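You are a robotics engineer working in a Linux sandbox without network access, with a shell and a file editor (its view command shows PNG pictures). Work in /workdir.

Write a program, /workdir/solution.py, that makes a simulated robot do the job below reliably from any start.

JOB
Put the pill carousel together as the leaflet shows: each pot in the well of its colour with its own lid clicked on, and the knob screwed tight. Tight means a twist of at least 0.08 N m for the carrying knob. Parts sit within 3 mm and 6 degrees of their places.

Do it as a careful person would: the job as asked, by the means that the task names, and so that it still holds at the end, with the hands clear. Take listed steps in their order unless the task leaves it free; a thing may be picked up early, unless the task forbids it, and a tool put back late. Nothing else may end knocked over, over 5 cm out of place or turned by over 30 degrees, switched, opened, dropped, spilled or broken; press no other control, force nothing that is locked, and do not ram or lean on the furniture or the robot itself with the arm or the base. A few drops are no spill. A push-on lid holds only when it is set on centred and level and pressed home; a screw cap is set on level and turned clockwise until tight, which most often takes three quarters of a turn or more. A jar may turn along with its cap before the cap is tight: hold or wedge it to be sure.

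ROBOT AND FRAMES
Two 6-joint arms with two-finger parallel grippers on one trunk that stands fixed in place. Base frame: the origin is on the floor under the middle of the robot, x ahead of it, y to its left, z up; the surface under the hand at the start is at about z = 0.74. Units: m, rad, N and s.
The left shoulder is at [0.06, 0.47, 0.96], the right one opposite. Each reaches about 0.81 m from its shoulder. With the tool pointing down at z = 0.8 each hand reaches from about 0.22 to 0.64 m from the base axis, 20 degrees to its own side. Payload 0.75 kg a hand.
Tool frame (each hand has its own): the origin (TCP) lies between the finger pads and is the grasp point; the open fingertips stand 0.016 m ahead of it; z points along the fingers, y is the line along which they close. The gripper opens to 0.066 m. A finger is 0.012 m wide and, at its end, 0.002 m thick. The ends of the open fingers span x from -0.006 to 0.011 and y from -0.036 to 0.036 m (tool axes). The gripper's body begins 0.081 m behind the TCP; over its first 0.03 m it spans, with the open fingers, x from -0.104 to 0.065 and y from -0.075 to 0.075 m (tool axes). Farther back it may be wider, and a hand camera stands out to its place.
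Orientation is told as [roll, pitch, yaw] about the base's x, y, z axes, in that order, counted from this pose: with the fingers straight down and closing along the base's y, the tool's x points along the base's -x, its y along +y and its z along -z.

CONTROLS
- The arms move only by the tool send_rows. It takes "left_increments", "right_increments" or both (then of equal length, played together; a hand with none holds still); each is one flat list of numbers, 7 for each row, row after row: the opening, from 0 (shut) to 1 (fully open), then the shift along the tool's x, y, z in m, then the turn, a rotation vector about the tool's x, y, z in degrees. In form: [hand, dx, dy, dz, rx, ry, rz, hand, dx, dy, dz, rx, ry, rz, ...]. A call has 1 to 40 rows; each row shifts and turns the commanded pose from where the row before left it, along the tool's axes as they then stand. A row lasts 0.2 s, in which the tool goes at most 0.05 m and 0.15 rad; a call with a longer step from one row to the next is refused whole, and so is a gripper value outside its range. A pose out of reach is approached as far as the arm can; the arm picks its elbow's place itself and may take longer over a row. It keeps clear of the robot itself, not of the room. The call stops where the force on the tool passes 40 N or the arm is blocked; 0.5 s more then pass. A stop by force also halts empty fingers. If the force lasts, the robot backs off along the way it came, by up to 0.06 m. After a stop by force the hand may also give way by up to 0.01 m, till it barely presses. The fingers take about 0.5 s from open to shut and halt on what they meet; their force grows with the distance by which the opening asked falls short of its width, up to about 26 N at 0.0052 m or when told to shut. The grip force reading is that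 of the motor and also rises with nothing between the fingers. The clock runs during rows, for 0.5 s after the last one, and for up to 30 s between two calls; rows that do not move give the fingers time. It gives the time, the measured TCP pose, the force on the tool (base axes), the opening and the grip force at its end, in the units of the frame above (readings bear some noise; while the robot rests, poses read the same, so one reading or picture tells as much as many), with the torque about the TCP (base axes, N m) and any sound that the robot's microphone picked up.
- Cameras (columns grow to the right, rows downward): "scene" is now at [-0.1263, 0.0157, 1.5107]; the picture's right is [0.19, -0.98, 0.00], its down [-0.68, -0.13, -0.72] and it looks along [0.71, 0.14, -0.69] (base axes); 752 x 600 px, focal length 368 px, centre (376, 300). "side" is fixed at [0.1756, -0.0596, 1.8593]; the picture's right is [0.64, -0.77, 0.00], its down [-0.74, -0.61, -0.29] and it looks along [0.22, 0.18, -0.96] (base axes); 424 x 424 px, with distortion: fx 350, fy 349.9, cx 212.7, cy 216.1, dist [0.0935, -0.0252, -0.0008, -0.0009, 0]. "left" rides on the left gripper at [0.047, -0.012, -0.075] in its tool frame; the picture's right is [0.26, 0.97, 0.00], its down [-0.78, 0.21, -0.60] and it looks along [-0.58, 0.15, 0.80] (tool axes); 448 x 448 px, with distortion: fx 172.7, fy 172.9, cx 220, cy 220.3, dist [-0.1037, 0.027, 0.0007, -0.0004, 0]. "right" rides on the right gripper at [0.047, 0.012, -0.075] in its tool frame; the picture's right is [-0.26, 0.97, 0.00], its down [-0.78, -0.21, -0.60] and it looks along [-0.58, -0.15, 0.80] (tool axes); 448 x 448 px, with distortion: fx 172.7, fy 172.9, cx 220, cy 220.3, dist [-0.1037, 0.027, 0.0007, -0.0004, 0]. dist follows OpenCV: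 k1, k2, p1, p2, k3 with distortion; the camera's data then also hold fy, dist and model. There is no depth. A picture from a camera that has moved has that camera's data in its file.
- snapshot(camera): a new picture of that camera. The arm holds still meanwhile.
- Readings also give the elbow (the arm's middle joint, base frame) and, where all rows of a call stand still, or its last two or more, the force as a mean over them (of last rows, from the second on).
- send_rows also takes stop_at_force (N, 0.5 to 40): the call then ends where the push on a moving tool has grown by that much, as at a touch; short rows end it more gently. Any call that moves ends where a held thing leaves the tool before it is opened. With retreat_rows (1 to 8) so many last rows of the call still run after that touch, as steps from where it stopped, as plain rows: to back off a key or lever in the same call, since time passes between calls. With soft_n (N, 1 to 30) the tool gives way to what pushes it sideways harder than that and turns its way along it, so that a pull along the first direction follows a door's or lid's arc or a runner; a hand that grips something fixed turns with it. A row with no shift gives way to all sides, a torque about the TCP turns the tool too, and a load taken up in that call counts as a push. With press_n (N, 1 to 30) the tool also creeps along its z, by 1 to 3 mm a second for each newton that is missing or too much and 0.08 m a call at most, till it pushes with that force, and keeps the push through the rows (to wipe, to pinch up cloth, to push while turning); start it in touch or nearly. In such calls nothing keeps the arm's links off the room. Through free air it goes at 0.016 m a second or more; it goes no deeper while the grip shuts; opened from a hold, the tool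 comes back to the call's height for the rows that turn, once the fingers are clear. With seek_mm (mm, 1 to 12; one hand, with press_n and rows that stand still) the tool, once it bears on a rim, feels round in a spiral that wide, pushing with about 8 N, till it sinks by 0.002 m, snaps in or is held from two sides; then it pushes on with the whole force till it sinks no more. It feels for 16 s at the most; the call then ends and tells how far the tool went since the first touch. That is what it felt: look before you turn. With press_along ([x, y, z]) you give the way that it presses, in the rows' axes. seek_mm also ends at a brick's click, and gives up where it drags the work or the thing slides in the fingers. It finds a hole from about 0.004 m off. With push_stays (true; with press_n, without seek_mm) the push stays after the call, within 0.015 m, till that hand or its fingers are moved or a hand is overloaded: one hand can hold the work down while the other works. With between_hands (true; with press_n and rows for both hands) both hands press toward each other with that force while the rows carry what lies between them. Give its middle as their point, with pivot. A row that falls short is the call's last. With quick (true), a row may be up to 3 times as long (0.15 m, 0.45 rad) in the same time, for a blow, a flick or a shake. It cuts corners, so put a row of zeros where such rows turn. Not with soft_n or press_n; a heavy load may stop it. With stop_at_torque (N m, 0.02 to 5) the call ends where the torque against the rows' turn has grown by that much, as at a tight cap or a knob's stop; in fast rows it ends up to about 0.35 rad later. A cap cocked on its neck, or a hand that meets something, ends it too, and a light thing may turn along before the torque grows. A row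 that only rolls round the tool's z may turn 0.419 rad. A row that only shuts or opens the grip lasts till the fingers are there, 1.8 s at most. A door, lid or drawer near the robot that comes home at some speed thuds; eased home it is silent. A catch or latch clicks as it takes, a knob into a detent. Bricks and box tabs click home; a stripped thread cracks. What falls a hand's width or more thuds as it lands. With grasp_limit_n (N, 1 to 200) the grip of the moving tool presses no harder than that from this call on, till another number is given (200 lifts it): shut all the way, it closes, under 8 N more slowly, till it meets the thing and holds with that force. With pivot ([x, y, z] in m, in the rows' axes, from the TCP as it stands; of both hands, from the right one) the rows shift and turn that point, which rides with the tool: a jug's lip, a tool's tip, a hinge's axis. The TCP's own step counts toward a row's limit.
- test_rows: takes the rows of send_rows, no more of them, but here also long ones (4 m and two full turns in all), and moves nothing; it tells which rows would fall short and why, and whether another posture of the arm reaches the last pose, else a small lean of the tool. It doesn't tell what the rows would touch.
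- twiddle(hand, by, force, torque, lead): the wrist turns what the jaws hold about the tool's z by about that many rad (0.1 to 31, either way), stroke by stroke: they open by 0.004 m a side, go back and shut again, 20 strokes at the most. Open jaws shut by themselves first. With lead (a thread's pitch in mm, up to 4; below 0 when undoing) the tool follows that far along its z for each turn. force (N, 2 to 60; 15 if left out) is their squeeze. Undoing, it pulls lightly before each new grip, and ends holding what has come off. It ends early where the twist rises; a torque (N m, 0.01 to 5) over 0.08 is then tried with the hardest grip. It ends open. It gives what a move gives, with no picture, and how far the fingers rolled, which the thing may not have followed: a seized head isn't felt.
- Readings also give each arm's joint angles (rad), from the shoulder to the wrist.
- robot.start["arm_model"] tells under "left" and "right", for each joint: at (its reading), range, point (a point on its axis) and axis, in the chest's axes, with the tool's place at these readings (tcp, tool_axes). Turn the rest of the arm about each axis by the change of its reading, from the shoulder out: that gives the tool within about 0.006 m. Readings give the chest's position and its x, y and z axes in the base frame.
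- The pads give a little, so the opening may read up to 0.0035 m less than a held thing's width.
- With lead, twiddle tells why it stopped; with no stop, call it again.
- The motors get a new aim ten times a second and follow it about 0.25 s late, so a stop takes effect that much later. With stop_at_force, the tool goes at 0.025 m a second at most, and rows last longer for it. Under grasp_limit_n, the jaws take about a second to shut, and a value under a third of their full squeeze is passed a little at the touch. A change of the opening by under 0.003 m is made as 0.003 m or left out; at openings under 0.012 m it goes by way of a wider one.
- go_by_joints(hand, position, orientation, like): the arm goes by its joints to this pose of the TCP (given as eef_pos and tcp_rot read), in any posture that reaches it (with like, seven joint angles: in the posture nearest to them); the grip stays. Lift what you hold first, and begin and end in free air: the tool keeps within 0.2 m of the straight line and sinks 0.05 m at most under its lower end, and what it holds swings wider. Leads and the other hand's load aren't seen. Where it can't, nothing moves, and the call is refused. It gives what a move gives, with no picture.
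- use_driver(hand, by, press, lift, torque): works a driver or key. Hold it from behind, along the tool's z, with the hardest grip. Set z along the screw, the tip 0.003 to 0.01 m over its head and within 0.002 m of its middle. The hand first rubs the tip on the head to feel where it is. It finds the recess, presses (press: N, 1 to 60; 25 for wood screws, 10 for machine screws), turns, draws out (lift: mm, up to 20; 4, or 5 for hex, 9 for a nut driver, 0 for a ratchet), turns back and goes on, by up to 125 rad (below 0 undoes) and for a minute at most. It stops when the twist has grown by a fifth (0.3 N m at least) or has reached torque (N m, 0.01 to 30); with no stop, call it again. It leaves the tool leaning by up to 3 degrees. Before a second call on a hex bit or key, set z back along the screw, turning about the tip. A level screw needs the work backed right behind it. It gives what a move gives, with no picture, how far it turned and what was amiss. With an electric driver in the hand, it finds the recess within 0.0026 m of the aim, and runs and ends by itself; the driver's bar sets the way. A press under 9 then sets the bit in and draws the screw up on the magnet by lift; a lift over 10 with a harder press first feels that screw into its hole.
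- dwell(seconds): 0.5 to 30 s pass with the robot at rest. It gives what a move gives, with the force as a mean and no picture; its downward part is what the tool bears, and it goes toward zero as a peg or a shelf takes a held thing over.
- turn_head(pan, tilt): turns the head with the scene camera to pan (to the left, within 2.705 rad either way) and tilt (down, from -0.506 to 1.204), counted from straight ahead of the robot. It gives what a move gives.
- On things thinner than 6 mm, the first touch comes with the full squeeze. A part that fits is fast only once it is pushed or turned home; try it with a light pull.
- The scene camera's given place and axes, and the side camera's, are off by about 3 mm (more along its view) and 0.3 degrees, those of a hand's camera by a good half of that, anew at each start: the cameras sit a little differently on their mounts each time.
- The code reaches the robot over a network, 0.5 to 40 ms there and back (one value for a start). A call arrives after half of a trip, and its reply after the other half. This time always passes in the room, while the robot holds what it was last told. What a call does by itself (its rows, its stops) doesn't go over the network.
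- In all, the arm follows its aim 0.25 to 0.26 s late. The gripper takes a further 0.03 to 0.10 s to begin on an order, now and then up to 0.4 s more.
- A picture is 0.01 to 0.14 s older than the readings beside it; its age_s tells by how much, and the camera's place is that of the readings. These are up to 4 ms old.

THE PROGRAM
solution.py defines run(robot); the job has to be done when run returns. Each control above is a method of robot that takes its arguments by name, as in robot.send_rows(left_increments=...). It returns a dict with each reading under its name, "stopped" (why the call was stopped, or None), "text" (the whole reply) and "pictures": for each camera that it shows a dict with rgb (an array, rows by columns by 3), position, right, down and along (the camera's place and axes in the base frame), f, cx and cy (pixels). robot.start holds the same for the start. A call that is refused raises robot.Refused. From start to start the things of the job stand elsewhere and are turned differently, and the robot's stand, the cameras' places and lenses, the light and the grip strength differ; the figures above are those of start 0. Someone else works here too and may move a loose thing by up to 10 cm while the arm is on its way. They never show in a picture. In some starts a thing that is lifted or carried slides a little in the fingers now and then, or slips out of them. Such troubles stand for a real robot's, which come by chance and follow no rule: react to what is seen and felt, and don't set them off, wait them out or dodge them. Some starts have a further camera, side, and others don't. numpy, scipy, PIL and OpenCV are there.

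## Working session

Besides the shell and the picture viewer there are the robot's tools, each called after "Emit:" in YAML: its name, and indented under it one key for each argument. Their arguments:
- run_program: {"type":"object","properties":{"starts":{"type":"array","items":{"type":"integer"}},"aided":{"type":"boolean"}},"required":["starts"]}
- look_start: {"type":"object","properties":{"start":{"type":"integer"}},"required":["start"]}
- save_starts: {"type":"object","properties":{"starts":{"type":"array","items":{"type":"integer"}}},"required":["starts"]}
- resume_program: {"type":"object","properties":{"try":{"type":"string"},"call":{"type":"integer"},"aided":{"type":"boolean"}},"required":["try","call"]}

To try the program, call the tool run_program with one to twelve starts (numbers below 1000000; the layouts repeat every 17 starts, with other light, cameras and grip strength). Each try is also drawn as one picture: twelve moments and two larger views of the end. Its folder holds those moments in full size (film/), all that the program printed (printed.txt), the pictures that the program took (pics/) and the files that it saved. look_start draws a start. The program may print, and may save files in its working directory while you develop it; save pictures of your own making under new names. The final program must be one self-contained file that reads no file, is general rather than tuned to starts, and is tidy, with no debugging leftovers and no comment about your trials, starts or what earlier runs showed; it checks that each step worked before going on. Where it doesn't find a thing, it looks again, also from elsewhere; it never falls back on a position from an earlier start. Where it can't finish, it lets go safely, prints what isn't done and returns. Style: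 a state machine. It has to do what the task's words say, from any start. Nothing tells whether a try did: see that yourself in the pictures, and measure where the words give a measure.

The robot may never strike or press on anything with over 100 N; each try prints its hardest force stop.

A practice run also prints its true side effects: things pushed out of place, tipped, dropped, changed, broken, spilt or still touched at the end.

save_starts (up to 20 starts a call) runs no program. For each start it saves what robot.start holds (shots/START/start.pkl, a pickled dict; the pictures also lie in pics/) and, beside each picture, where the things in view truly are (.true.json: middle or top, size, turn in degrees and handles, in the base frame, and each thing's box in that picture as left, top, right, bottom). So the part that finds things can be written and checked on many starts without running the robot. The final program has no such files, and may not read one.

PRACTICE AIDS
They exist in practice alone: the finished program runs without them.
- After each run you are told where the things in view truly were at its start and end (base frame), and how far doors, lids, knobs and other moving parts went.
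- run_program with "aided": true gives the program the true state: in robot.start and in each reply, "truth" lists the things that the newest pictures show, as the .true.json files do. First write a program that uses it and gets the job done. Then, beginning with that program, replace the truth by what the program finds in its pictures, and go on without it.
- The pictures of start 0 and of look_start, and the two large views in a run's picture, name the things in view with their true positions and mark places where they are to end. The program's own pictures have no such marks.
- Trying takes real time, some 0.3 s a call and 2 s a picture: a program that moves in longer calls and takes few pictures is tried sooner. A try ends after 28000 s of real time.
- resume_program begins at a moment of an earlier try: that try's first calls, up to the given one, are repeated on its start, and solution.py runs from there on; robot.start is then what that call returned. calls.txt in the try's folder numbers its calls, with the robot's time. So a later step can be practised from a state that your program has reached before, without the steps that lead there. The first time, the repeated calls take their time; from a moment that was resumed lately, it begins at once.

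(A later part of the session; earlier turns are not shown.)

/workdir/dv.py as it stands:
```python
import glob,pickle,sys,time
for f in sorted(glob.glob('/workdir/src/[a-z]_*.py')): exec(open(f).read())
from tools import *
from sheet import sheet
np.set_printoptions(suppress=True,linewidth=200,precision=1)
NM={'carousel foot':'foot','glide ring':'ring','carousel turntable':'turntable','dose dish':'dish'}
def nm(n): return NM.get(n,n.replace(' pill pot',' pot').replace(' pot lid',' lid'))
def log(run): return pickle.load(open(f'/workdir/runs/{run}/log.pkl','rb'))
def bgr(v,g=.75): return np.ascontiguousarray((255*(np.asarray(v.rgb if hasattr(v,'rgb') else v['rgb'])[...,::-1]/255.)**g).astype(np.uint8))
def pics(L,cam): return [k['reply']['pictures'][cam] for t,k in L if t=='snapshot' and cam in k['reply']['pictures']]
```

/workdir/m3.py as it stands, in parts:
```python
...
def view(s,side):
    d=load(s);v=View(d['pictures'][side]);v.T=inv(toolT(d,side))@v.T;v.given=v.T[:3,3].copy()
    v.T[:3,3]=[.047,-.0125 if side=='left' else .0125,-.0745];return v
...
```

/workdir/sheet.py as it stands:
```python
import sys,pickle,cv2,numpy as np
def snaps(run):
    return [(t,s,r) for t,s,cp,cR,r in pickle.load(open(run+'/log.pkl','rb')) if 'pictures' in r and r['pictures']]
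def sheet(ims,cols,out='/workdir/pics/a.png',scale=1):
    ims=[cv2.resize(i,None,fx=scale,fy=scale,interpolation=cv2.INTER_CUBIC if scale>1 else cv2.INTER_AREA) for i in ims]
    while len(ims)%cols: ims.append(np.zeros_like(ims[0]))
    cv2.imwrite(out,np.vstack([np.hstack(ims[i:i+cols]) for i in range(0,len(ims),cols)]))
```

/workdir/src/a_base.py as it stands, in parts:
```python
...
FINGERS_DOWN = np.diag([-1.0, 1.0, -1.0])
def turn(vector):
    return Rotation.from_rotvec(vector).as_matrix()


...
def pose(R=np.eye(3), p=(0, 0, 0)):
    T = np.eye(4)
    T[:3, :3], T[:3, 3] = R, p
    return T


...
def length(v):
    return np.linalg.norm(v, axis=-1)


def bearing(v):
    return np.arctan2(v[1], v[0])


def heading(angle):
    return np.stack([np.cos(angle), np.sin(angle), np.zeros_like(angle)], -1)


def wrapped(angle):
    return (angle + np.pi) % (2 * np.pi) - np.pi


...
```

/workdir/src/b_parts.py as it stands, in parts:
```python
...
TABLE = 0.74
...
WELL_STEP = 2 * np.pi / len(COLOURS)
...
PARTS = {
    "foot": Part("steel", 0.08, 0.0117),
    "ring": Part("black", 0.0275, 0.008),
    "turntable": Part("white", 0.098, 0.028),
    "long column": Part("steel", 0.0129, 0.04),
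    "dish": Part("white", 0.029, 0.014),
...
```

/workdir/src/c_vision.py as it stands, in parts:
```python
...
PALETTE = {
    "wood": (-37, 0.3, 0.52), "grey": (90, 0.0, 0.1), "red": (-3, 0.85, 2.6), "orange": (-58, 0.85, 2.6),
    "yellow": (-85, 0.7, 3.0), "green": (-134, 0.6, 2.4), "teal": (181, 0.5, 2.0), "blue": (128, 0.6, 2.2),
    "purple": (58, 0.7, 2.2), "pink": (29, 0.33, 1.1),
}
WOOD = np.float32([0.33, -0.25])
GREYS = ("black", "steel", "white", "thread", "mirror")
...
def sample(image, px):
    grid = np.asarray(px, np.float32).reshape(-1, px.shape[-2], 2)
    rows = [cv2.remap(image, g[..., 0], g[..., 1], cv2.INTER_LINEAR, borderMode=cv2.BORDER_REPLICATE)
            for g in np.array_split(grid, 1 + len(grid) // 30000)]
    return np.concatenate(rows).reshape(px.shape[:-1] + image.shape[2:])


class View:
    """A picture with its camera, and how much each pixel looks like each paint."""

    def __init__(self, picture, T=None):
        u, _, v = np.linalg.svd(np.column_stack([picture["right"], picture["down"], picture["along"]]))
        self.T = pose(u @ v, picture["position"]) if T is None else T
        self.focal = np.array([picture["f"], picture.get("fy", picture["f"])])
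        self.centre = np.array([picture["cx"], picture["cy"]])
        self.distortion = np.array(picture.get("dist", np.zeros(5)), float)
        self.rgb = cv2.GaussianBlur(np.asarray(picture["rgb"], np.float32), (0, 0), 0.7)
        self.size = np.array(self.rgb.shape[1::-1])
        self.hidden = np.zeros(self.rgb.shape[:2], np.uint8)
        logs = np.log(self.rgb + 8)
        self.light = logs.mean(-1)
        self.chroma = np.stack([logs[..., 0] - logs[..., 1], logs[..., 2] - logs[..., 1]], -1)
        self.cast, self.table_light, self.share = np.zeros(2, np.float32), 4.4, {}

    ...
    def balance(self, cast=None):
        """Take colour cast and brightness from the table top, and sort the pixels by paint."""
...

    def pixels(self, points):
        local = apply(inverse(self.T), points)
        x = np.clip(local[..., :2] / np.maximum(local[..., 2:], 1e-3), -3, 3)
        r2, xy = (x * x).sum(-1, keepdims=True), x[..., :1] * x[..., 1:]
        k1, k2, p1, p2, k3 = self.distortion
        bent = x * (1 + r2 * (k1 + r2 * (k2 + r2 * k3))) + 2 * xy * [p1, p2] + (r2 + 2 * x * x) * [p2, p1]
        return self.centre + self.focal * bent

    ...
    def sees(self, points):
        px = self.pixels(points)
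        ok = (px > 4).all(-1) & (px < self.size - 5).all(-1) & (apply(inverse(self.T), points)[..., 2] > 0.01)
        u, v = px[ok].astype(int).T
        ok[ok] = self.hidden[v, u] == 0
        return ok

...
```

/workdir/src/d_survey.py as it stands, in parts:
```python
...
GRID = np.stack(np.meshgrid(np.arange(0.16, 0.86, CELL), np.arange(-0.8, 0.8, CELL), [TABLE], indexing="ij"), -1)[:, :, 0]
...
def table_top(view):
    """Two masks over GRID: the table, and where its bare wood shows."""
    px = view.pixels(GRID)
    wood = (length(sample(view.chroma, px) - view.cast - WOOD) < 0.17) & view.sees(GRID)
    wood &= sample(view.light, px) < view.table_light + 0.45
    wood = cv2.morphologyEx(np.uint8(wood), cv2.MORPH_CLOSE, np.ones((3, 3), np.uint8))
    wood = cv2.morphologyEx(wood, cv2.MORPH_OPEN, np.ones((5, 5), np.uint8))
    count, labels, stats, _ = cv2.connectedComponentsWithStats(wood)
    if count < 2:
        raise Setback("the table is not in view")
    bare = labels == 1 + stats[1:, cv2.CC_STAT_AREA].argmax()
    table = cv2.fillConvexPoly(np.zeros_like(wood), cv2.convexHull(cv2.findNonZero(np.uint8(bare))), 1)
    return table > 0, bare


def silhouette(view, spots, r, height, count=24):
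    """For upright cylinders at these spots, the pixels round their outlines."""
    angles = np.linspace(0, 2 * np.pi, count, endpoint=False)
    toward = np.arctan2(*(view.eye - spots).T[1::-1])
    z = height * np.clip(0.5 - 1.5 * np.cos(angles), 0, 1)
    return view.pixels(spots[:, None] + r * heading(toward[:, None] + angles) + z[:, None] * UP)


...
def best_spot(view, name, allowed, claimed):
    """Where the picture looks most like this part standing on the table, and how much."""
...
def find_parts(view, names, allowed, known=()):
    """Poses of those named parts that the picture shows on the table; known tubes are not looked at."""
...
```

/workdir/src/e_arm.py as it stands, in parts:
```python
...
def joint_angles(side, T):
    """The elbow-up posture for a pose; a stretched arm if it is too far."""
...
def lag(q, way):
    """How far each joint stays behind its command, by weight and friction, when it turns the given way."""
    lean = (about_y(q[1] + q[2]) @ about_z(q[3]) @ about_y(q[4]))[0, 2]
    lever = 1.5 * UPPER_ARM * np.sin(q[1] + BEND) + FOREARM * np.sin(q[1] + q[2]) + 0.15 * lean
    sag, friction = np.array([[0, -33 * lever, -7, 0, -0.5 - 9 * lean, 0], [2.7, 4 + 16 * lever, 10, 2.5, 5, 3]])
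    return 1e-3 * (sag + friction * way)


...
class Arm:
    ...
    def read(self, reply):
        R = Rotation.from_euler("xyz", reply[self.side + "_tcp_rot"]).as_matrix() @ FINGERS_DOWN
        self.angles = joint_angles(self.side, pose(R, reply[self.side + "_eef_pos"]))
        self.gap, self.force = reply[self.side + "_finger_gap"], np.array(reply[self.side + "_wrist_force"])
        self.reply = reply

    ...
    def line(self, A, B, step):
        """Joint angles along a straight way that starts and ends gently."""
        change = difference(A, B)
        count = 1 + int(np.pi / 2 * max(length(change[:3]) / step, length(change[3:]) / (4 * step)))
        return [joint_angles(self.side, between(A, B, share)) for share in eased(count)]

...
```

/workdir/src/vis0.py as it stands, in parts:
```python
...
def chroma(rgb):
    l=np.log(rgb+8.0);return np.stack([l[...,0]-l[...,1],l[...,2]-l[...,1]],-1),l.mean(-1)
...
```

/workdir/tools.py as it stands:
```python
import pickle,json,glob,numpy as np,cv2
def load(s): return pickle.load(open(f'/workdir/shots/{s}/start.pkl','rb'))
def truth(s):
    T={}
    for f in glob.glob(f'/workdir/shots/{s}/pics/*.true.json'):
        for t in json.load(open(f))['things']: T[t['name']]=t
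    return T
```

View /workdir/pics/a.png

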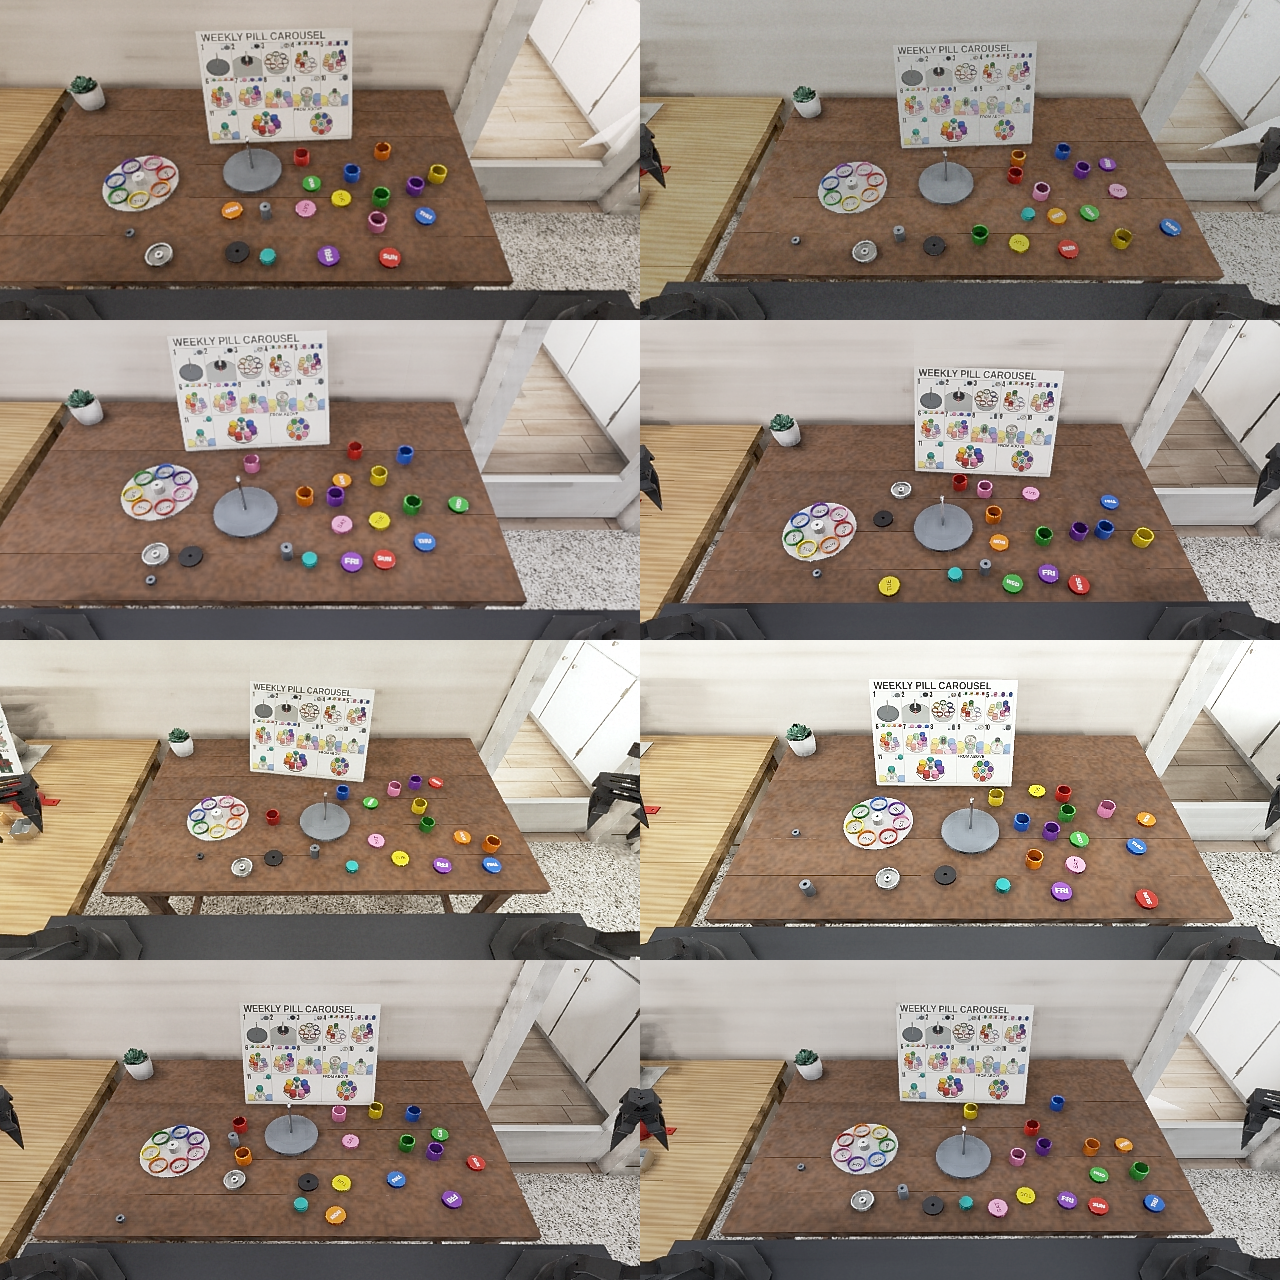

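```bash
cd /workdir; cat > m11.py <<'EOF'
exec(open('/workdir/dv.py').read())
def rd(r,side): return pose(Rotation.from_euler("xyz", r[side + "_tcp_rot"]).as_matrix() @ FINGERS_DOWN,r[side+'_eef_pos'])
def trace(L,side):
    cmd=rd(L[0][1]['reply'],side);out=[]
    for t,k in L:
        if t=='go_by_joints' and k['args']['hand']==side:
            cmd=pose(Rotation.from_euler("xyz", k['args']['orientation']).as_matrix() @ FINGERS_DOWN,k['args']['position']);n=0
        elif t=='send_rows' and side+'_increments' in k['args']:
            rows=np.reshape(k['args'][side+'_increments'],(-1,7));n=len(rows)
            for r in rows: cmd=cmd@pose(turn(np.radians(r[4:])),r[1:4])
        else: continue
        out.append((n,joint_angles(side,cmd),joint_angles(side,rd(k['reply'],side)),k['reply']))
    return out
if __name__=='__main__':
  for run,side in (('007_start0','left'),('007_start8','right')):
    tr=trace(log(run),side)
    for a,b in zip(tr[6:-1],tr[7:-1]):
        print(b[0],'dcmd',np.round((b[1]-a[1])*1e3).astype(int),'\tdq',((b[2]-a[2])*1e3).round(1),'\te',np.round((b[1]-b[2])*1e3).astype(int))
    print(lag(b[2],1)*1e3,lag(b[2],-1)*1e3)
EOF
python3 m11.py
```

```text
2 dcmd [  7   6 -12  -1   7   7] 	dq [ 3.1  1.  -5.5 -0.4  6.7  7.1] 	e [  3   2 -29  -4  12   7]
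2 dcmd [  0   0   0   8 -21   0] 	dq [  0.3   7.2 -12.9  -0.2  -1.5   0.3] 	e [  3  -5 -16   5  -7   7]
2 dcmd [ 0  0  0  0 28  1] 	dq [-0.2  0.2  1.   5.9  4.2  6.1] 	e [  3  -6 -17  -1  17   1]
2 dcmd [  0   0   0  -7   2 -11] 	dq [ -0.3  -0.2   0.4  -1.9  10.9 -12. ] 	e [  3  -5 -18  -6   8   3]
2 dcmd [  0   0   0  -1 -21   6] 	dq [  2.3   0.1  -0.5  -6.4 -10.2   1.1] 	e [  1  -5 -17  -1  -3   8]
2 dcmd [ 0  0  0 -3 17  7] 	dq [ 0.6  2.6 -2.5 -3.  10.3 13. ] 	e [  0  -8 -15  -1   3   2]
2 dcmd [ -4 -32  27   6 -23  -8] 	dq [ -0.2  -0.4   4.3   3.3 -10.2  -0.5] 	e [ -4 -40   7   2  -9  -6]
2 dcmd [-2 -6  8  1 -4 -5] 	dq [ -4.6  -5.1  13.4   3.8  -9.4 -13.1] 	e [ -1 -41   2  -1  -4   3]
2 dcmd [  6  -3 -31  -3  13   7] 	dq [  3.7  -3.7 -21.4  -3.   12.4  13.1] 	e [  1 -40  -7  -1  -3  -3]
2 dcmd [ -4   0  30   1 -10  -2] 	dq [ -1.8  -5.9  31.8   1.8 -17.   -1. ] 	e [ -1 -34  -9  -2   4  -5]
2 dcmd [ 0  0  0  0 -8 -4] 	dq [  0.   -2.4   2.5  -1.  -10.3  -7.8] 	e [ -1 -32 -12  -1   7  -1]
2 dcmd [ 0  0  0  0 -5  2] 	dq [-0.1 -0.7  0.5  0.   0.2 -0.1] 	e [ -1 -31 -12   0   2   1]
2 dcmd [ -3  52 -28   0  18   0] 	dq [ -0.8  26.9 -23.6  -2.   17.2   2.5] 	e [ -3  -6 -16   2   2  -2]
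2 dcmd [ -1 -40  -2   0   1  -3] 	dq [ -0.6 -11.7   1.3   0.5  -1.3  -0.7] 	e [ -3 -34 -20   1   4  -4]
2 dcmd [-1 36 -3  1  2 -2] 	dq [-1.5  3.9 -1.1 -0.7  1.6  0.6] 	e [ -3  -2 -22   2   4  -6]
2 dcmd [ 0  0  0  2 -3 -3] 	dq [-0.8 -0.2 -0.   1.9 -0.4 -1.1] 	e [ -2  -2 -22   3   2  -8]
2 dcmd [ 0  0  0  3 -2 -3] 	dq [ 0.   1.6 -3.2  2.9  0.7 -9.4] 	e [ -2  -3 -19   3   0  -1]
2 dcmd [0 0 0 5 6 6] 	dq [-1.5  2.6 -0.8  8.2  1.   0.4] 	e [  0  -6 -18  -1   5   5]
[ 2.7 -6.8  3.   2.5  4.5  3. ] [ -2.7 -35.1 -17.   -2.5  -5.5  -3. ]
2 dcmd [-8  2 -5  0 -7 -6] 	dq [-4.7  3.9 -7.5  1.5 -1.1 -3.8] 	e [ -3 -11 -11   1  -5  -7]
2 dcmd [ 0  0  0 -5  0 -1] 	dq [-1.6 -0.7  2.1 -0.7 -5.9 -2.5] 	e [ -1 -11 -13  -4   1  -5]
2 dcmd [ 0  0  0  7  6 -1] 	dq [-0.1  1.1 -1.5 -0.3  1.4 -7. ] 	e [ -1 -12 -11   3   6   0]
2 dcmd [0 0 0 1 3 7] 	dq [-0.8 -1.8  2.4  3.6  4.6  8.8] 	e [ -1 -10 -14   1   5  -1]
2 dcmd [  0   0   0   0 -12  -4] 	dq [-0.7  1.  -2.  -0.1 -5.3 -0.7] 	e [  0 -11 -12   1  -2  -5]
2 dcmd [ 0  0  0  2 11 -3] 	dq [-0.3 -0.1  4.5  0.7 -3.1 -7.4] 	e [  0 -11 -16   3  13  -1]
2 dcmd [  6 -23   0 -10   4   9] 	dq [ 3.6 -0.6 -1.  -8.1 13.7  4.7] 	e [  2 -34 -16   0   3   4]
2 dcmd [  1   0  -3   6 -12   3] 	dq [ 1.8 -0.7 -4.3  0.2 -2.3  1.8] 	e [  1 -33 -14   6  -7   5]
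2 dcmd [ 0  0  0  1 -3  2] 	dq [ 0.6 -0.5 -1.6  0.7 -7.1 11.5] 	e [  1 -32 -13   7  -3  -5]
2 dcmd [-5 23  8  2 11 -6] 	dq [ -0.9   0.9   2.8   6.    4.4 -10.7] 	e [ -3 -10  -7   3   3   0]
2 dcmd [  0   0   0  -7 -10   0] 	dq [-1.8 -1.2  2.5 -5.2 -5.  -1.1] 	e [ -1  -9 -10   1  -2   0]
2 dcmd [ 0  0  0  9 -2  0] 	dq [ 0.5  2.1 -3.3 10.2 -0.9 -0.9] 	e [ -2 -11  -6   0  -3   1]
2 dcmd [ -3 -32  25  -8 -13  -1] 	dq [-2.7 -1.7 16.4 -7.5 -7.6  0.3] 	e [ -2 -41   2   0  -9   0]
2 dcmd [ 4 -6  6 -1 -4  0] 	dq [ -0.5 -10.2  12.4   0.8 -11.4  -1.7] 	e [  3 -37  -4  -1  -2   1]
2 dcmd [0 0 0 5 7 0] 	dq [ 0.4 -3.2  3.5 -0.  -0.3  0.4] 	e [  3 -34  -7   4   6   1]
2 dcmd [  0   0   0   1 -11   0] 	dq [ 0.3 -0.1 -0.5  4.4 -3.3  0.6] 	e [  2 -34  -6   0  -1   0]
2 dcmd [ 0  0  0 -5  9 -2] 	dq [ 0.3 -1.2  0.7  0.1  6.8  0.3] 	e [  2 -32  -7  -5   1  -2]
2 dcmd [  1  29 -14  -5   4   2] 	dq [-0.7  1.5 -5.1 -3.2  3.6 -3.2] 	e [  4  -5 -16  -6   1   3]
2 dcmd [ 0  7 -8 -2  2  2] 	dq [ 2.7  9.4 -8.4 -9.6 -0.9  3.1] 	e [  2  -7 -16   1   5   2]
2 dcmd [0 0 0 2 2 3] 	dq [ 0.4  0.5 -0.9 -0.   0.4  0.4] 	e [  1  -8 -15   3   6   5]
2 dcmd [0 0 0 0 2 2] 	dq [ 0.2 -0.1  0.5 -0.  -0.4  7.2] 	e [  1  -8 -16   3   9   0]
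2 dcmd [ 0  0  0  0  2 -5] 	dq [-0.2  0.  -0.   3.3  6.2 -5.7] 	e [  1  -8 -15   0   4   0]
2 dcmd [ 0  0  0 -3 -9  2] 	dq [-0.1  1.3 -2.  -4.4 -9.1  2.6] 	e [  1  -9 -13   1   4   0]
2 dcmd [ 0  0  0  2  9 -1] 	dq [ 0.2 -0.8  1.3  1.5  8.3 -0.1] 	e [  1  -8 -15   2   5  -1]
[ 2.7 -6.7  3.   2.5  4.5  3. ] [ -2.7 -34.9 -17.   -2.5  -5.5  -3. ]
```

```bash
cd /workdir; cat > m12.py <<'EOF'
exec(open('/workdir/m11.py').read().split('if __name__')[0])
for run,side in (('007_start8','right'),):
    tr=trace(log(run),side)
    for a,b in zip(tr[6:-1],tr[7:-1]):
        j=lambda r:np.array(r[3][side+'_joint angles'])[[0,1,3,4,5,6]]
        print('dcmd',np.round((b[1]-a[1])*1e3).astype(int),'\tdj',np.round((j(b)-j(a))*1e3).astype(int),'\tik-j',np.round((b[2]-j(b))*1e3).astype(int),'\te',np.round((b[1]-j(b))*1e3).astype(int))
    print(b[3][side+'_joint angles'],b[3][side+'_tcp_rot'],b[3][side+'_eef_pos'],b[3][side+'_elbow'])
EOF
python3 m12.py
```

```text
dcmd [-8  2 -5  0 -7 -6] 	dj [-5  0 -4  0 -4 -3] 	ik-j [ 1  0  1  1  0 -1] 	e [ -2 -12  -9   2  -4  -8]
dcmd [ 0  0  0 -5  0 -1] 	dj [ 0  2  0  0 -5 -4] 	ik-j [-1 -3  4  1 -1  1] 	e [ -2 -14  -9  -4   1  -5]
dcmd [ 0  0  0  7  6 -1] 	dj [-2  0  0  0  0 -7] 	ik-j [ 1 -2  2  0  1  1] 	e [  0 -14  -9   4   7   1]
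dcmd [0 0 0 1 3 7] 	dj [0 0 0 3 9 7] 	ik-j [ 0 -4  5  1 -4  3] 	e [  0 -14  -9   2   1   1]
dcmd [  0   0   0   0 -12  -4] 	dj [ 0  0  0  0 -9  0] 	ik-j [-1 -3  3  1  0  2] 	e [  0 -14  -9   2  -2  -3]
dcmd [ 0  0  0  2 11 -3] 	dj [ 0  0  4  0  0 -5] 	ik-j [-1 -3  3  1 -3  0] 	e [  0 -14 -13   4   9  -1]
dcmd [  6 -23   0 -10   4   9] 	dj [ 2  0  0 -6 12  5] 	ik-j [ 1 -3  2 -1 -2 -1] 	e [  3 -37 -14   0   1   3]
dcmd [  1   0  -3   6 -12   3] 	dj [ 2 -2 -7  0 -1  2] 	ik-j [ 1 -2  5  0 -3 -1] 	e [  2 -35 -10   5 -10   4]
dcmd [ 0  0  0  1 -3  2] 	dj [ 2  0  0  1 -7  9] 	ik-j [-1 -3  3 -1 -3  2] 	e [  0 -35 -10   6  -6  -3]
dcmd [-5 23  8  2 11 -6] 	dj [ 0  0  3  4  3 -9] 	ik-j [-2 -2  3  1 -2  0] 	e [ -5 -12  -4   4   1   0]
dcmd [  0   0   0  -7 -10   0] 	dj [-4  0  0 -4 -3 -2] 	ik-j [ 1 -3  6  0 -4  1] 	e [ -1 -12  -4   1  -6   1]
dcmd [ 0  0  0  9 -2  0] 	dj [ 0  0  2 11 -4 -1] 	ik-j [ 1 -1  0 -1  0  1] 	e [ -1 -12  -6  -1  -4   2]
dcmd [ -3 -32  25  -8 -13  -1] 	dj [-2  0 14 -7 -7  0] 	ik-j [ 0 -3  3 -1 -1  1] 	e [ -1 -44   5  -1 -10   1]
dcmd [ 4 -6  6 -1 -4  0] 	dj [  0 -11  12   0 -10   0] 	ik-j [ 0 -2  3  0 -3  0] 	e [  3 -38   0  -2  -4   1]
dcmd [0 0 0 5 7 0] 	dj [ 0 -3  4  0 -2  0] 	ik-j [ 0 -2  3  0 -1  0] 	e [  3 -35  -4   3   5   1]
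dcmd [  0   0   0   1 -11   0] 	dj [ 0  0  0  3 -4  0] 	ik-j [ 1 -2  2  1  0  1] 	e [  3 -35  -4   1  -1   1]
dcmd [ 0  0  0 -5  9 -2] 	dj [0 0 0 0 9 0] 	ik-j [ 1 -3  3  1 -2  1] 	e [  3 -35  -4  -4  -1  -1]
dcmd [  1  29 -14  -5   4   2] 	dj [ 0  0 -2 -3  0 -4] 	ik-j [ 0 -2  0  1  1  2] 	e [  4  -7 -17  -6   3   5]
dcmd [ 0  7 -8 -2  2  2] 	dj [  2  10 -12  -9   4   4] 	ik-j [ 1 -2  3  0 -4  1] 	e [  3  -9 -13   1   1   3]
dcmd [0 0 0 2 2 3] 	dj [2 0 0 0 0 1] 	ik-j [-1 -2  2  0 -3  0] 	e [  1  -9 -13   3   3   5]
dcmd [0 0 0 0 2 2] 	dj [0 0 0 0 0 7] 	ik-j [-1 -2  3  0 -4  0] 	e [  1  -9 -13   3   5   0]
dcmd [ 0  0  0  0  2 -5] 	dj [ 0  0  0  4  5 -7] 	ik-j [-1 -2  3  0 -2  2] 	e [  1  -9 -13   0   2   2]
dcmd [ 0  0  0 -3 -9  2] 	dj [  0   0   0  -6 -11   2] 	ik-j [-1  0  1  1  0  2] 	e [  1  -9 -13   2   3   2]
dcmd [ 0  0  0  2  9 -1] 	dj [ 0  2 -2  2 11  0] 	ik-j [-1 -3  4  1 -3  2] 	e [  1 -11 -11   2   2   1]
[1.049, 0.623, 0.0, 1.091, -0.007, 1.433, -0.302] [-0.005, 0.005, 1.349] [0.3203, -0.0206, 0.9265] [0.171, -0.277, 1.169]
```

```bash
cd /workdir; cat > t2.py <<'EOF'
exec(open('/workdir/dv.py').read())
def check(F,s):
    T={nm(k):x for k,x in truth(s).items()}
    E={n:(F[n][:2,3]-T[n]['centre'][:2])*1e3 for n in F if n in T};m=np.median(list(E.values()),0)
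    bad={n:e.round() for n,e in E.items() if length(e-m)>8}
    ang=wrapped(bearing(F['turntable'][:2,0])-np.radians(T['turntable']['yaw']-90)+3*WELL_STEP) if 'turntable' in F else 9
    return f"bias {m} rms {np.sqrt(np.mean([length(e-m)**2 for n,e in E.items() if n not in bad])):.1f} ang {np.degrees(ang):.1f} missing {[n for n in PARTS if n not in F]} bad {bad}"
if __name__=='__main__':
  for s in (0,1,5,7,8,11,13,15):
    v=View(pics(log(f'007_start{s}'),'scene')[0]).balance();table,bare=table_top(v)
    F=find_parts(v,list(PARTS),table);print(s,check(F,s))
    T={nm(k):x for k,x in truth(s).items()}
    m=np.median([(F[n][:2,3]-T[n]['centre'][:2]) for n in F if n in T],0)
    for n in ('short column','long column','ring','dish','foot'):
        p=np.r_[T[n]['centre'][:2]+m,TABLE];near=length(GRID-p)<.01
        px=silhouette(v,p[None],PARTS[n].r*.6,PARTS[n].height)
        print('     ',n,'score %.2f'%best_spot(v,n,near,v.hidden>0)[0],'light %.2f'%(sample(v.light,px).mean()-v.table_light),'grey %.2f'%sample(v.share['grey'],px).mean(),(sample(v.chroma,px)[0].mean(0)-v.cast)*100,end=';')
    print()
EOF
python3 t2.py
```

```text
0 bias [2.5 6.9] rms 3.5 ang 0.5 missing [] bad {'short column': array([  55., -316.]), 'long column': array([-48., 345.])}
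      short column score 0.86 light -0.11 grey 0.57 [ 9.8 -3.5];      long column score 0.63 light 0.22 grey 0.97 [-0.3  5.4];      ring score 0.76 light -0.44 grey 0.99 [0.6 4.4];      dish score 0.90 light 0.62 grey 0.99 [ 0.3 -0.7];      foot score 0.88 light 0.49 grey 0.99 [-5.4  7.9];
1 bias [-0.4 -1. ] rms 2.0 ang -0.2 missing ['long column'] bad {'orange lid': array([222.,  81.]), 'orange pot': array([-226.,  -77.]), 'short column': array([   9., -265.])}
      short column score 0.62 light -0.08 grey 0.59 [ 9.  -1.9];      long column score 0.55 light 0.09 grey 0.91 [1.8 3. ];      ring score 0.71 light -0.47 grey 0.99 [1.6 5.5];      dish score 0.98 light 0.55 grey 0.99 [ 1.4 -0.1];      foot score 0.88 light 0.50 grey 0.99 [-3.4  7.3];
5 bias [13.5 -3.5] rms 4.6 ang 0.2 missing [] bad {}
      short column score 0.72 light -0.09 grey 0.50 [12.7 -4.1];      long column score 0.55 light 0.09 grey 0.93 [0.6 3.4];      ring score 0.76 light -0.36 grey 0.98 [2.4 3.6];      dish score 0.95 light 0.67 grey 0.99 [ 1.  -2.5];      foot score 0.89 light 0.52 grey 0.99 [-4.1  6. ];
7 bias [ 8.2 -1.6] rms 3.9 ang 0.4 missing ['long column'] bad {'short column': array([   9., -418.])}
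      short column score 0.55 light 0.03 grey 0.62 [ 7.8 -1.4];      long column score 0.53 light 0.20 grey 0.99 [-0.7  3.7];      ring score 0.59 light -0.56 grey 0.96 [4.8 3.1];      dish score 0.92 light 0.70 grey 0.99 [ 1.2 -3. ];      foot score 0.89 light 0.58 grey 0.99 [-4.6  5.9];
8 bias [8.9 1.5] rms 3.2 ang 0.4 missing [] bad {}
      short column score 0.46 light -0.31 grey 0.25 [16.8 -9.3];      long column score 0.80 light -0.02 grey 0.95 [2.4 3.6];      ring score 0.55 light -0.54 grey 0.95 [4.5 2.3];      dish score 0.93 light 0.56 grey 0.99 [0.4 0.1];      foot score 0.85 light 0.44 grey 0.99 [-4.2  7.8];
11 bias [ 0.7 -2.1] rms 3.6 ang -0.1 missing ['long column'] bad {'short column': array([-190.,  -82.])}
      short column score 0.54 light 0.06 grey 0.33 [ 18.3 -10. ];      long column score 0.48 light -0.13 grey 0.53 [12.4 -5. ];      ring score 0.70 light -0.41 grey 0.98 [2.5 3.1];      dish score 0.96 light 0.64 grey 0.99 [ 2.5 -0.5];      foot score 0.84 light 0.48 grey 0.99 [-3.1  6.2];
13 bias [-3.8  2.1] rms 1.8 ang -0.6 missing [] bad {'short column': array([ 247., -241.]), 'long column': array([-248.,  258.])}
      short column score 0.70 light 0.02 grey 0.81 [3.5 2.4];      long column score 0.72 light 0.20 grey 0.94 [2.4 4.2];      ring score 0.65 light -0.47 grey 0.99 [1.5 4.4];      dish score 0.86 light 0.63 grey 0.99 [ 0.9 -1.6];      foot score 0.81 light 0.49 grey 0.99 [-4.6  6.7];
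15 bias [6.2 4.4] rms 2.1 ang 0.6 missing ['long column'] bad {'short column': array([ -93., -300.])}
      short column score 0.62 light 0.12 grey 0.68 [ 7.3 -1. ];      long column score 0.71 light 0.22 grey 0.97 [0.1 3.7];      ring score 0.76 light -0.30 grey 1.00 [0.6 4.5];      dish score 0.94 light 0.62 grey 0.99 [ 1.2 -2.1];      foot score 0.87 light 0.53 grey 0.99 [-4.6  6.1];
```

```bash
cd /workdir; cat > t3.py <<'EOF'
exec(open('/workdir/dv.py').read())
ims=[]
for s in (1,7,8,11):
    v=View(pics(log(f'007_start{s}'),'scene')[0]).balance();T={nm(k):x for k,x in truth(s).items()}
    a=[];b=[]
    for n in ('short column','long column','ring','orange pot','orange lid','pink pot','yellow lid','yellow pot'):
        u,w=v.pixels(np.array(T[n]['centre'])).round().astype(int);sl=(slice(w-20,w+20),slice(u-20,u+20))
        a.append(bgr(v)[sl]);b.append(np.uint8(255*np.stack([v.share['grey'][sl],v.share[PARTS[n].paint][sl],v.share['wood'][sl]],-1)))
    ims+=a+b
sheet(ims,8,scale=3.5)
EOF
python3 t3.py
```

```text
(no output)
```

View /workdir/pics/a.png

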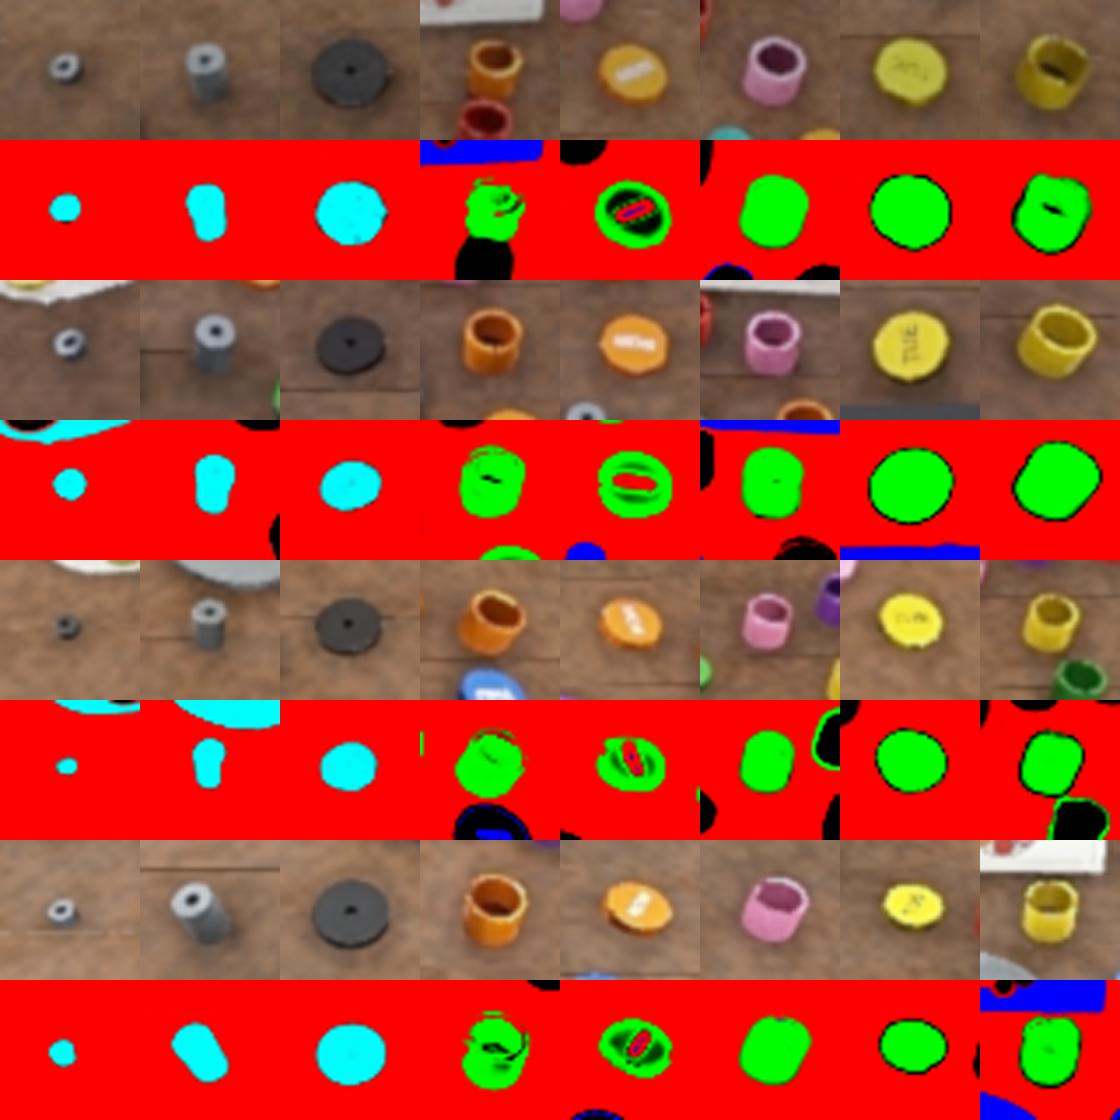

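```bash
cd /workdir; cat > t4.py <<'EOF'
exec(open('/workdir/dv.py').read())
im=np.full((900,900,3),255,np.uint8);im2=im.copy()
def xy(c): return (int(450+c[0]*220),int(400-c[1]*220))
for k in range(-2,3):
    cv2.line(im,xy((k,-3)),xy((k,3)),(200,200,200));cv2.line(im,xy((-3,k)),xy((3,k)),(200,200,200))
rng=np.random.default_rng(0)
for s in (0,1,5,7,8,11,13,15):
    v=View(pics(log(f'007_start{s}'),'scene')[0]).balance();table,bare=table_top(v);F=find_parts(v,list(PARTS),table)
    for n,T in F.items():
        if PARTS[n].paint in GREYS: continue
        m=np.zeros(v.hidden.shape,np.uint8);cv2.fillConvexPoly(m,cv2.convexHull(np.int32(silhouette(v,T[None,:3,3],PARTS[n].r-.003,PARTS[n].height)[0].round())),1)
        C=(v.chroma-v.cast)[m>0];RGB=v.rgb[m>0]
        for i in rng.choice(len(C),60): cv2.circle(im,xy(C[i]),2,tuple(int(x) for x in RGB[i][::-1]),-1)
    px=v.pixels(GRID[bare]).astype(int)[::40]
    for u,w in px: cv2.circle(im,xy(v.chroma[w,u]-v.cast),1,(0,0,0),-1)
    l=v.light[px[:,1],px[:,0]]-v.table_light;print(s,v.table_light,np.percentile(l,[1,50,99])*100)
for p,(h,a,b) in PALETTE.items(): cv2.line(im,xy(a*heading(np.radians(h))),xy(b*heading(np.radians(h))),(0,0,0),1)
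cv2.imwrite('pics/a.png',im)
EOF
python3 t4.py
```

```text
0 4.1576295 [-69.9   0.5  23.6]
1 4.224891 [-63.2  -1.4  22. ]
5 4.4113173 [-61.3   0.6  22.4]
7 4.2784543 [-32.8   1.8  25.9]
8 4.488849 [-77.   -1.   18.6]
11 4.5961914 [-76.6   0.9  20.9]
13 4.291593 [-63.5   0.3  24.9]
15 4.311434 [-74.9  -0.8  22.3]
```

View /workdir/pics/a.png

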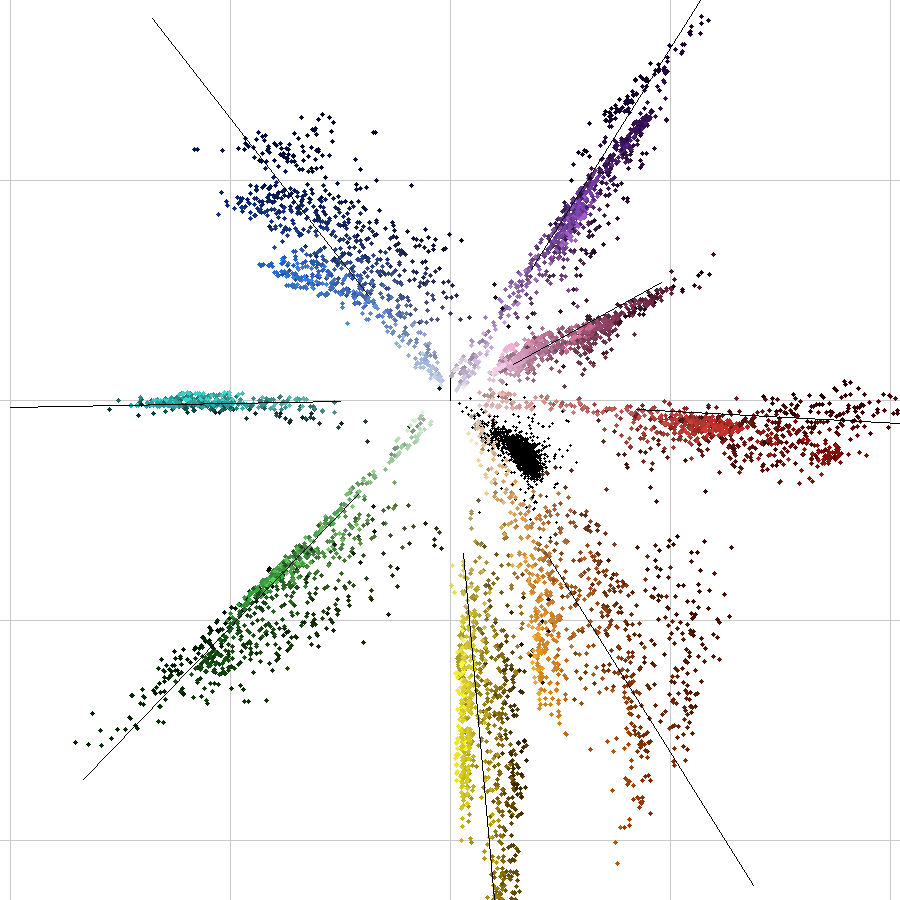

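```bash
cd /workdir; python3 - <<'EOF'
s=open('src/c_vision.py').read()
old=s[s.index('        logs = np.log(self.rgb + 8)'):s.index('    def pixels(self')]
new='''        self.light = np.log(self.rgb + 8).mean(-1)
        self.cast, self.table_light, self.share = np.zeros(2), 4.4, {}

    @property
    def eye(self):
        return self.T[:3, 3]

    def balance(self, cast=None):
        """Take colour cast and brightness from the table top, and sort the pixels by paint."""
        spots = GRID[::2, ::2].reshape(-1, 3)
        u, v = self.pixels(spots[self.sees(spots)]).astype(int).T
        tint = chroma(self.rgb[v, u])
        wood = length(tint - WOOD) < 0.2
        if wood.sum() > 100:
            self.cast, self.table_light = np.median(tint[wood], 0) - WOOD, np.median(self.light[v, u][wood])
        if cast is not None:
            self.cast = cast
        tint, weights = chroma(self.rgb * np.exp(-np.float32([self.cast[0], 0, self.cast[1]])), knee=320), {}
        for paint, (hue, least, most) in PALETTE.items():
            c, s = np.float32(heading(np.radians(hue))[:2])
            along, across = tint[..., 0] * c + tint[..., 1] * s, tint[..., 1] * c - tint[..., 0] * s
            nearest = np.clip(along, least, most)
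            weights[paint] = (0.3 + ((along - nearest) / 0.15) ** 2 + (across / (0.1 + 0.1 * nearest)) ** 2) ** -2
        weights["wood"] *= np.exp(-(np.maximum(self.light - self.table_light - 0.35, 0) / 0.12) ** 2)
        total = sum(weights.values())
        self.share = {paint: np.float32(w / total) for paint, w in weights.items()}
        self.share.update({paint: self.share["grey"] for paint in GREYS})
        return self

'''
s=s.replace(old,new)
s=s.replace('''class View:''','''def chroma(rgb, knee=1e5):
    """log(red / green) and log(blue / green); a knee undoes the camera's squeezing of bright tones."""
    logs = np.log((rgb + 8) / (knee - np.minimum(rgb, 270)))
    return logs[..., ::2] - logs[..., 1:2]


class View:''')
open('src/c_vision.py','w').write(s)
s=open('src/d_survey.py').read()
s=s.replace("length(sample(view.chroma, px) - view.cast - WOOD)","length(chroma(sample(view.rgb, px)) - view.cast - WOOD)")
open('src/d_survey.py','w').write(s)
EOF
cat > t4.py <<'EOF'
exec(open('/workdir/dv.py').read())
from sheet import snaps
ims=[np.full((800,700,3),255,np.uint8) for i in range(2)]
def xy(c): return (int(350+c[0]*130),int(350-c[1]*130))
rng=np.random.default_rng(0)
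def plot(im,v,n):
    rgb=v.rgb*np.exp(-np.float32([v.cast[0],0,v.cast[1]]));C=chroma(rgb,320)
    return rgb,C
for im in ims:
  for k in range(-3,4):
    cv2.line(im,xy((k,-4)),xy((k,4)),(200,200,200));cv2.line(im,xy((-4,k)),xy((4,k)),(200,200,200))
def add(im,v,m,n):
    rgb,C=plot(im,v,0);C=C[m];RGB=rgb[m]
    for i in rng.choice(len(C),n): cv2.circle(im,xy(C[i]),2,tuple(int(min(x,255)) for x in RGB[i][::-1]),-1)
for s in (0,1,5,7,8,11,13,15):
    L=log(f'007_start{s}');v=View(pics(L,'scene')[0]).balance();table,bare=table_top(v);F=find_parts(v,list(PARTS),table)
    for n,T in F.items():
        m=np.zeros(v.hidden.shape,np.uint8);cv2.fillConvexPoly(m,cv2.convexHull(np.int32(silhouette(v,T[None,:3,3],PARTS[n].r-.003,PARTS[n].height)[0].round())),1)
        if 'column' not in n:add(ims[0],v,m>0,60)
    add(ims[0],v,v.share['wood']>.9,100)
    for p in pics(L,'right')+pics(L,'left'):
        v=View(p).balance();g=cv2.Laplacian(v.light,cv2.CV_32F,ksize=5);m=(cv2.blur(abs(g),(3,3))<1.0)&(v.light>3.3);m[:80]=0;m[300:]=0
        add(ims[1],v,m&(v.share['wood']<.3)&(v.share['grey']<.5),120);add(ims[1],v,m,30)
    print(s,v.cast*100)
for im in ims:
  for p,(h,a,b) in PALETTE.items(): cv2.line(im,xy(a*heading(np.radians(h))),xy(b*heading(np.radians(h))),(0,0,0),1)
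sheet(ims,2)
EOF
python3 t4.py
```

```text
0 [ 0.1 -3.1]
1 [-10.9   4.4]
5 [-1.   4.2]
7 [-8.3  8.7]
8 [-1.1 -3.8]
11 [-6.3  3.3]
13 [-5.1  4.7]
15 [-5.5  6.1]
```

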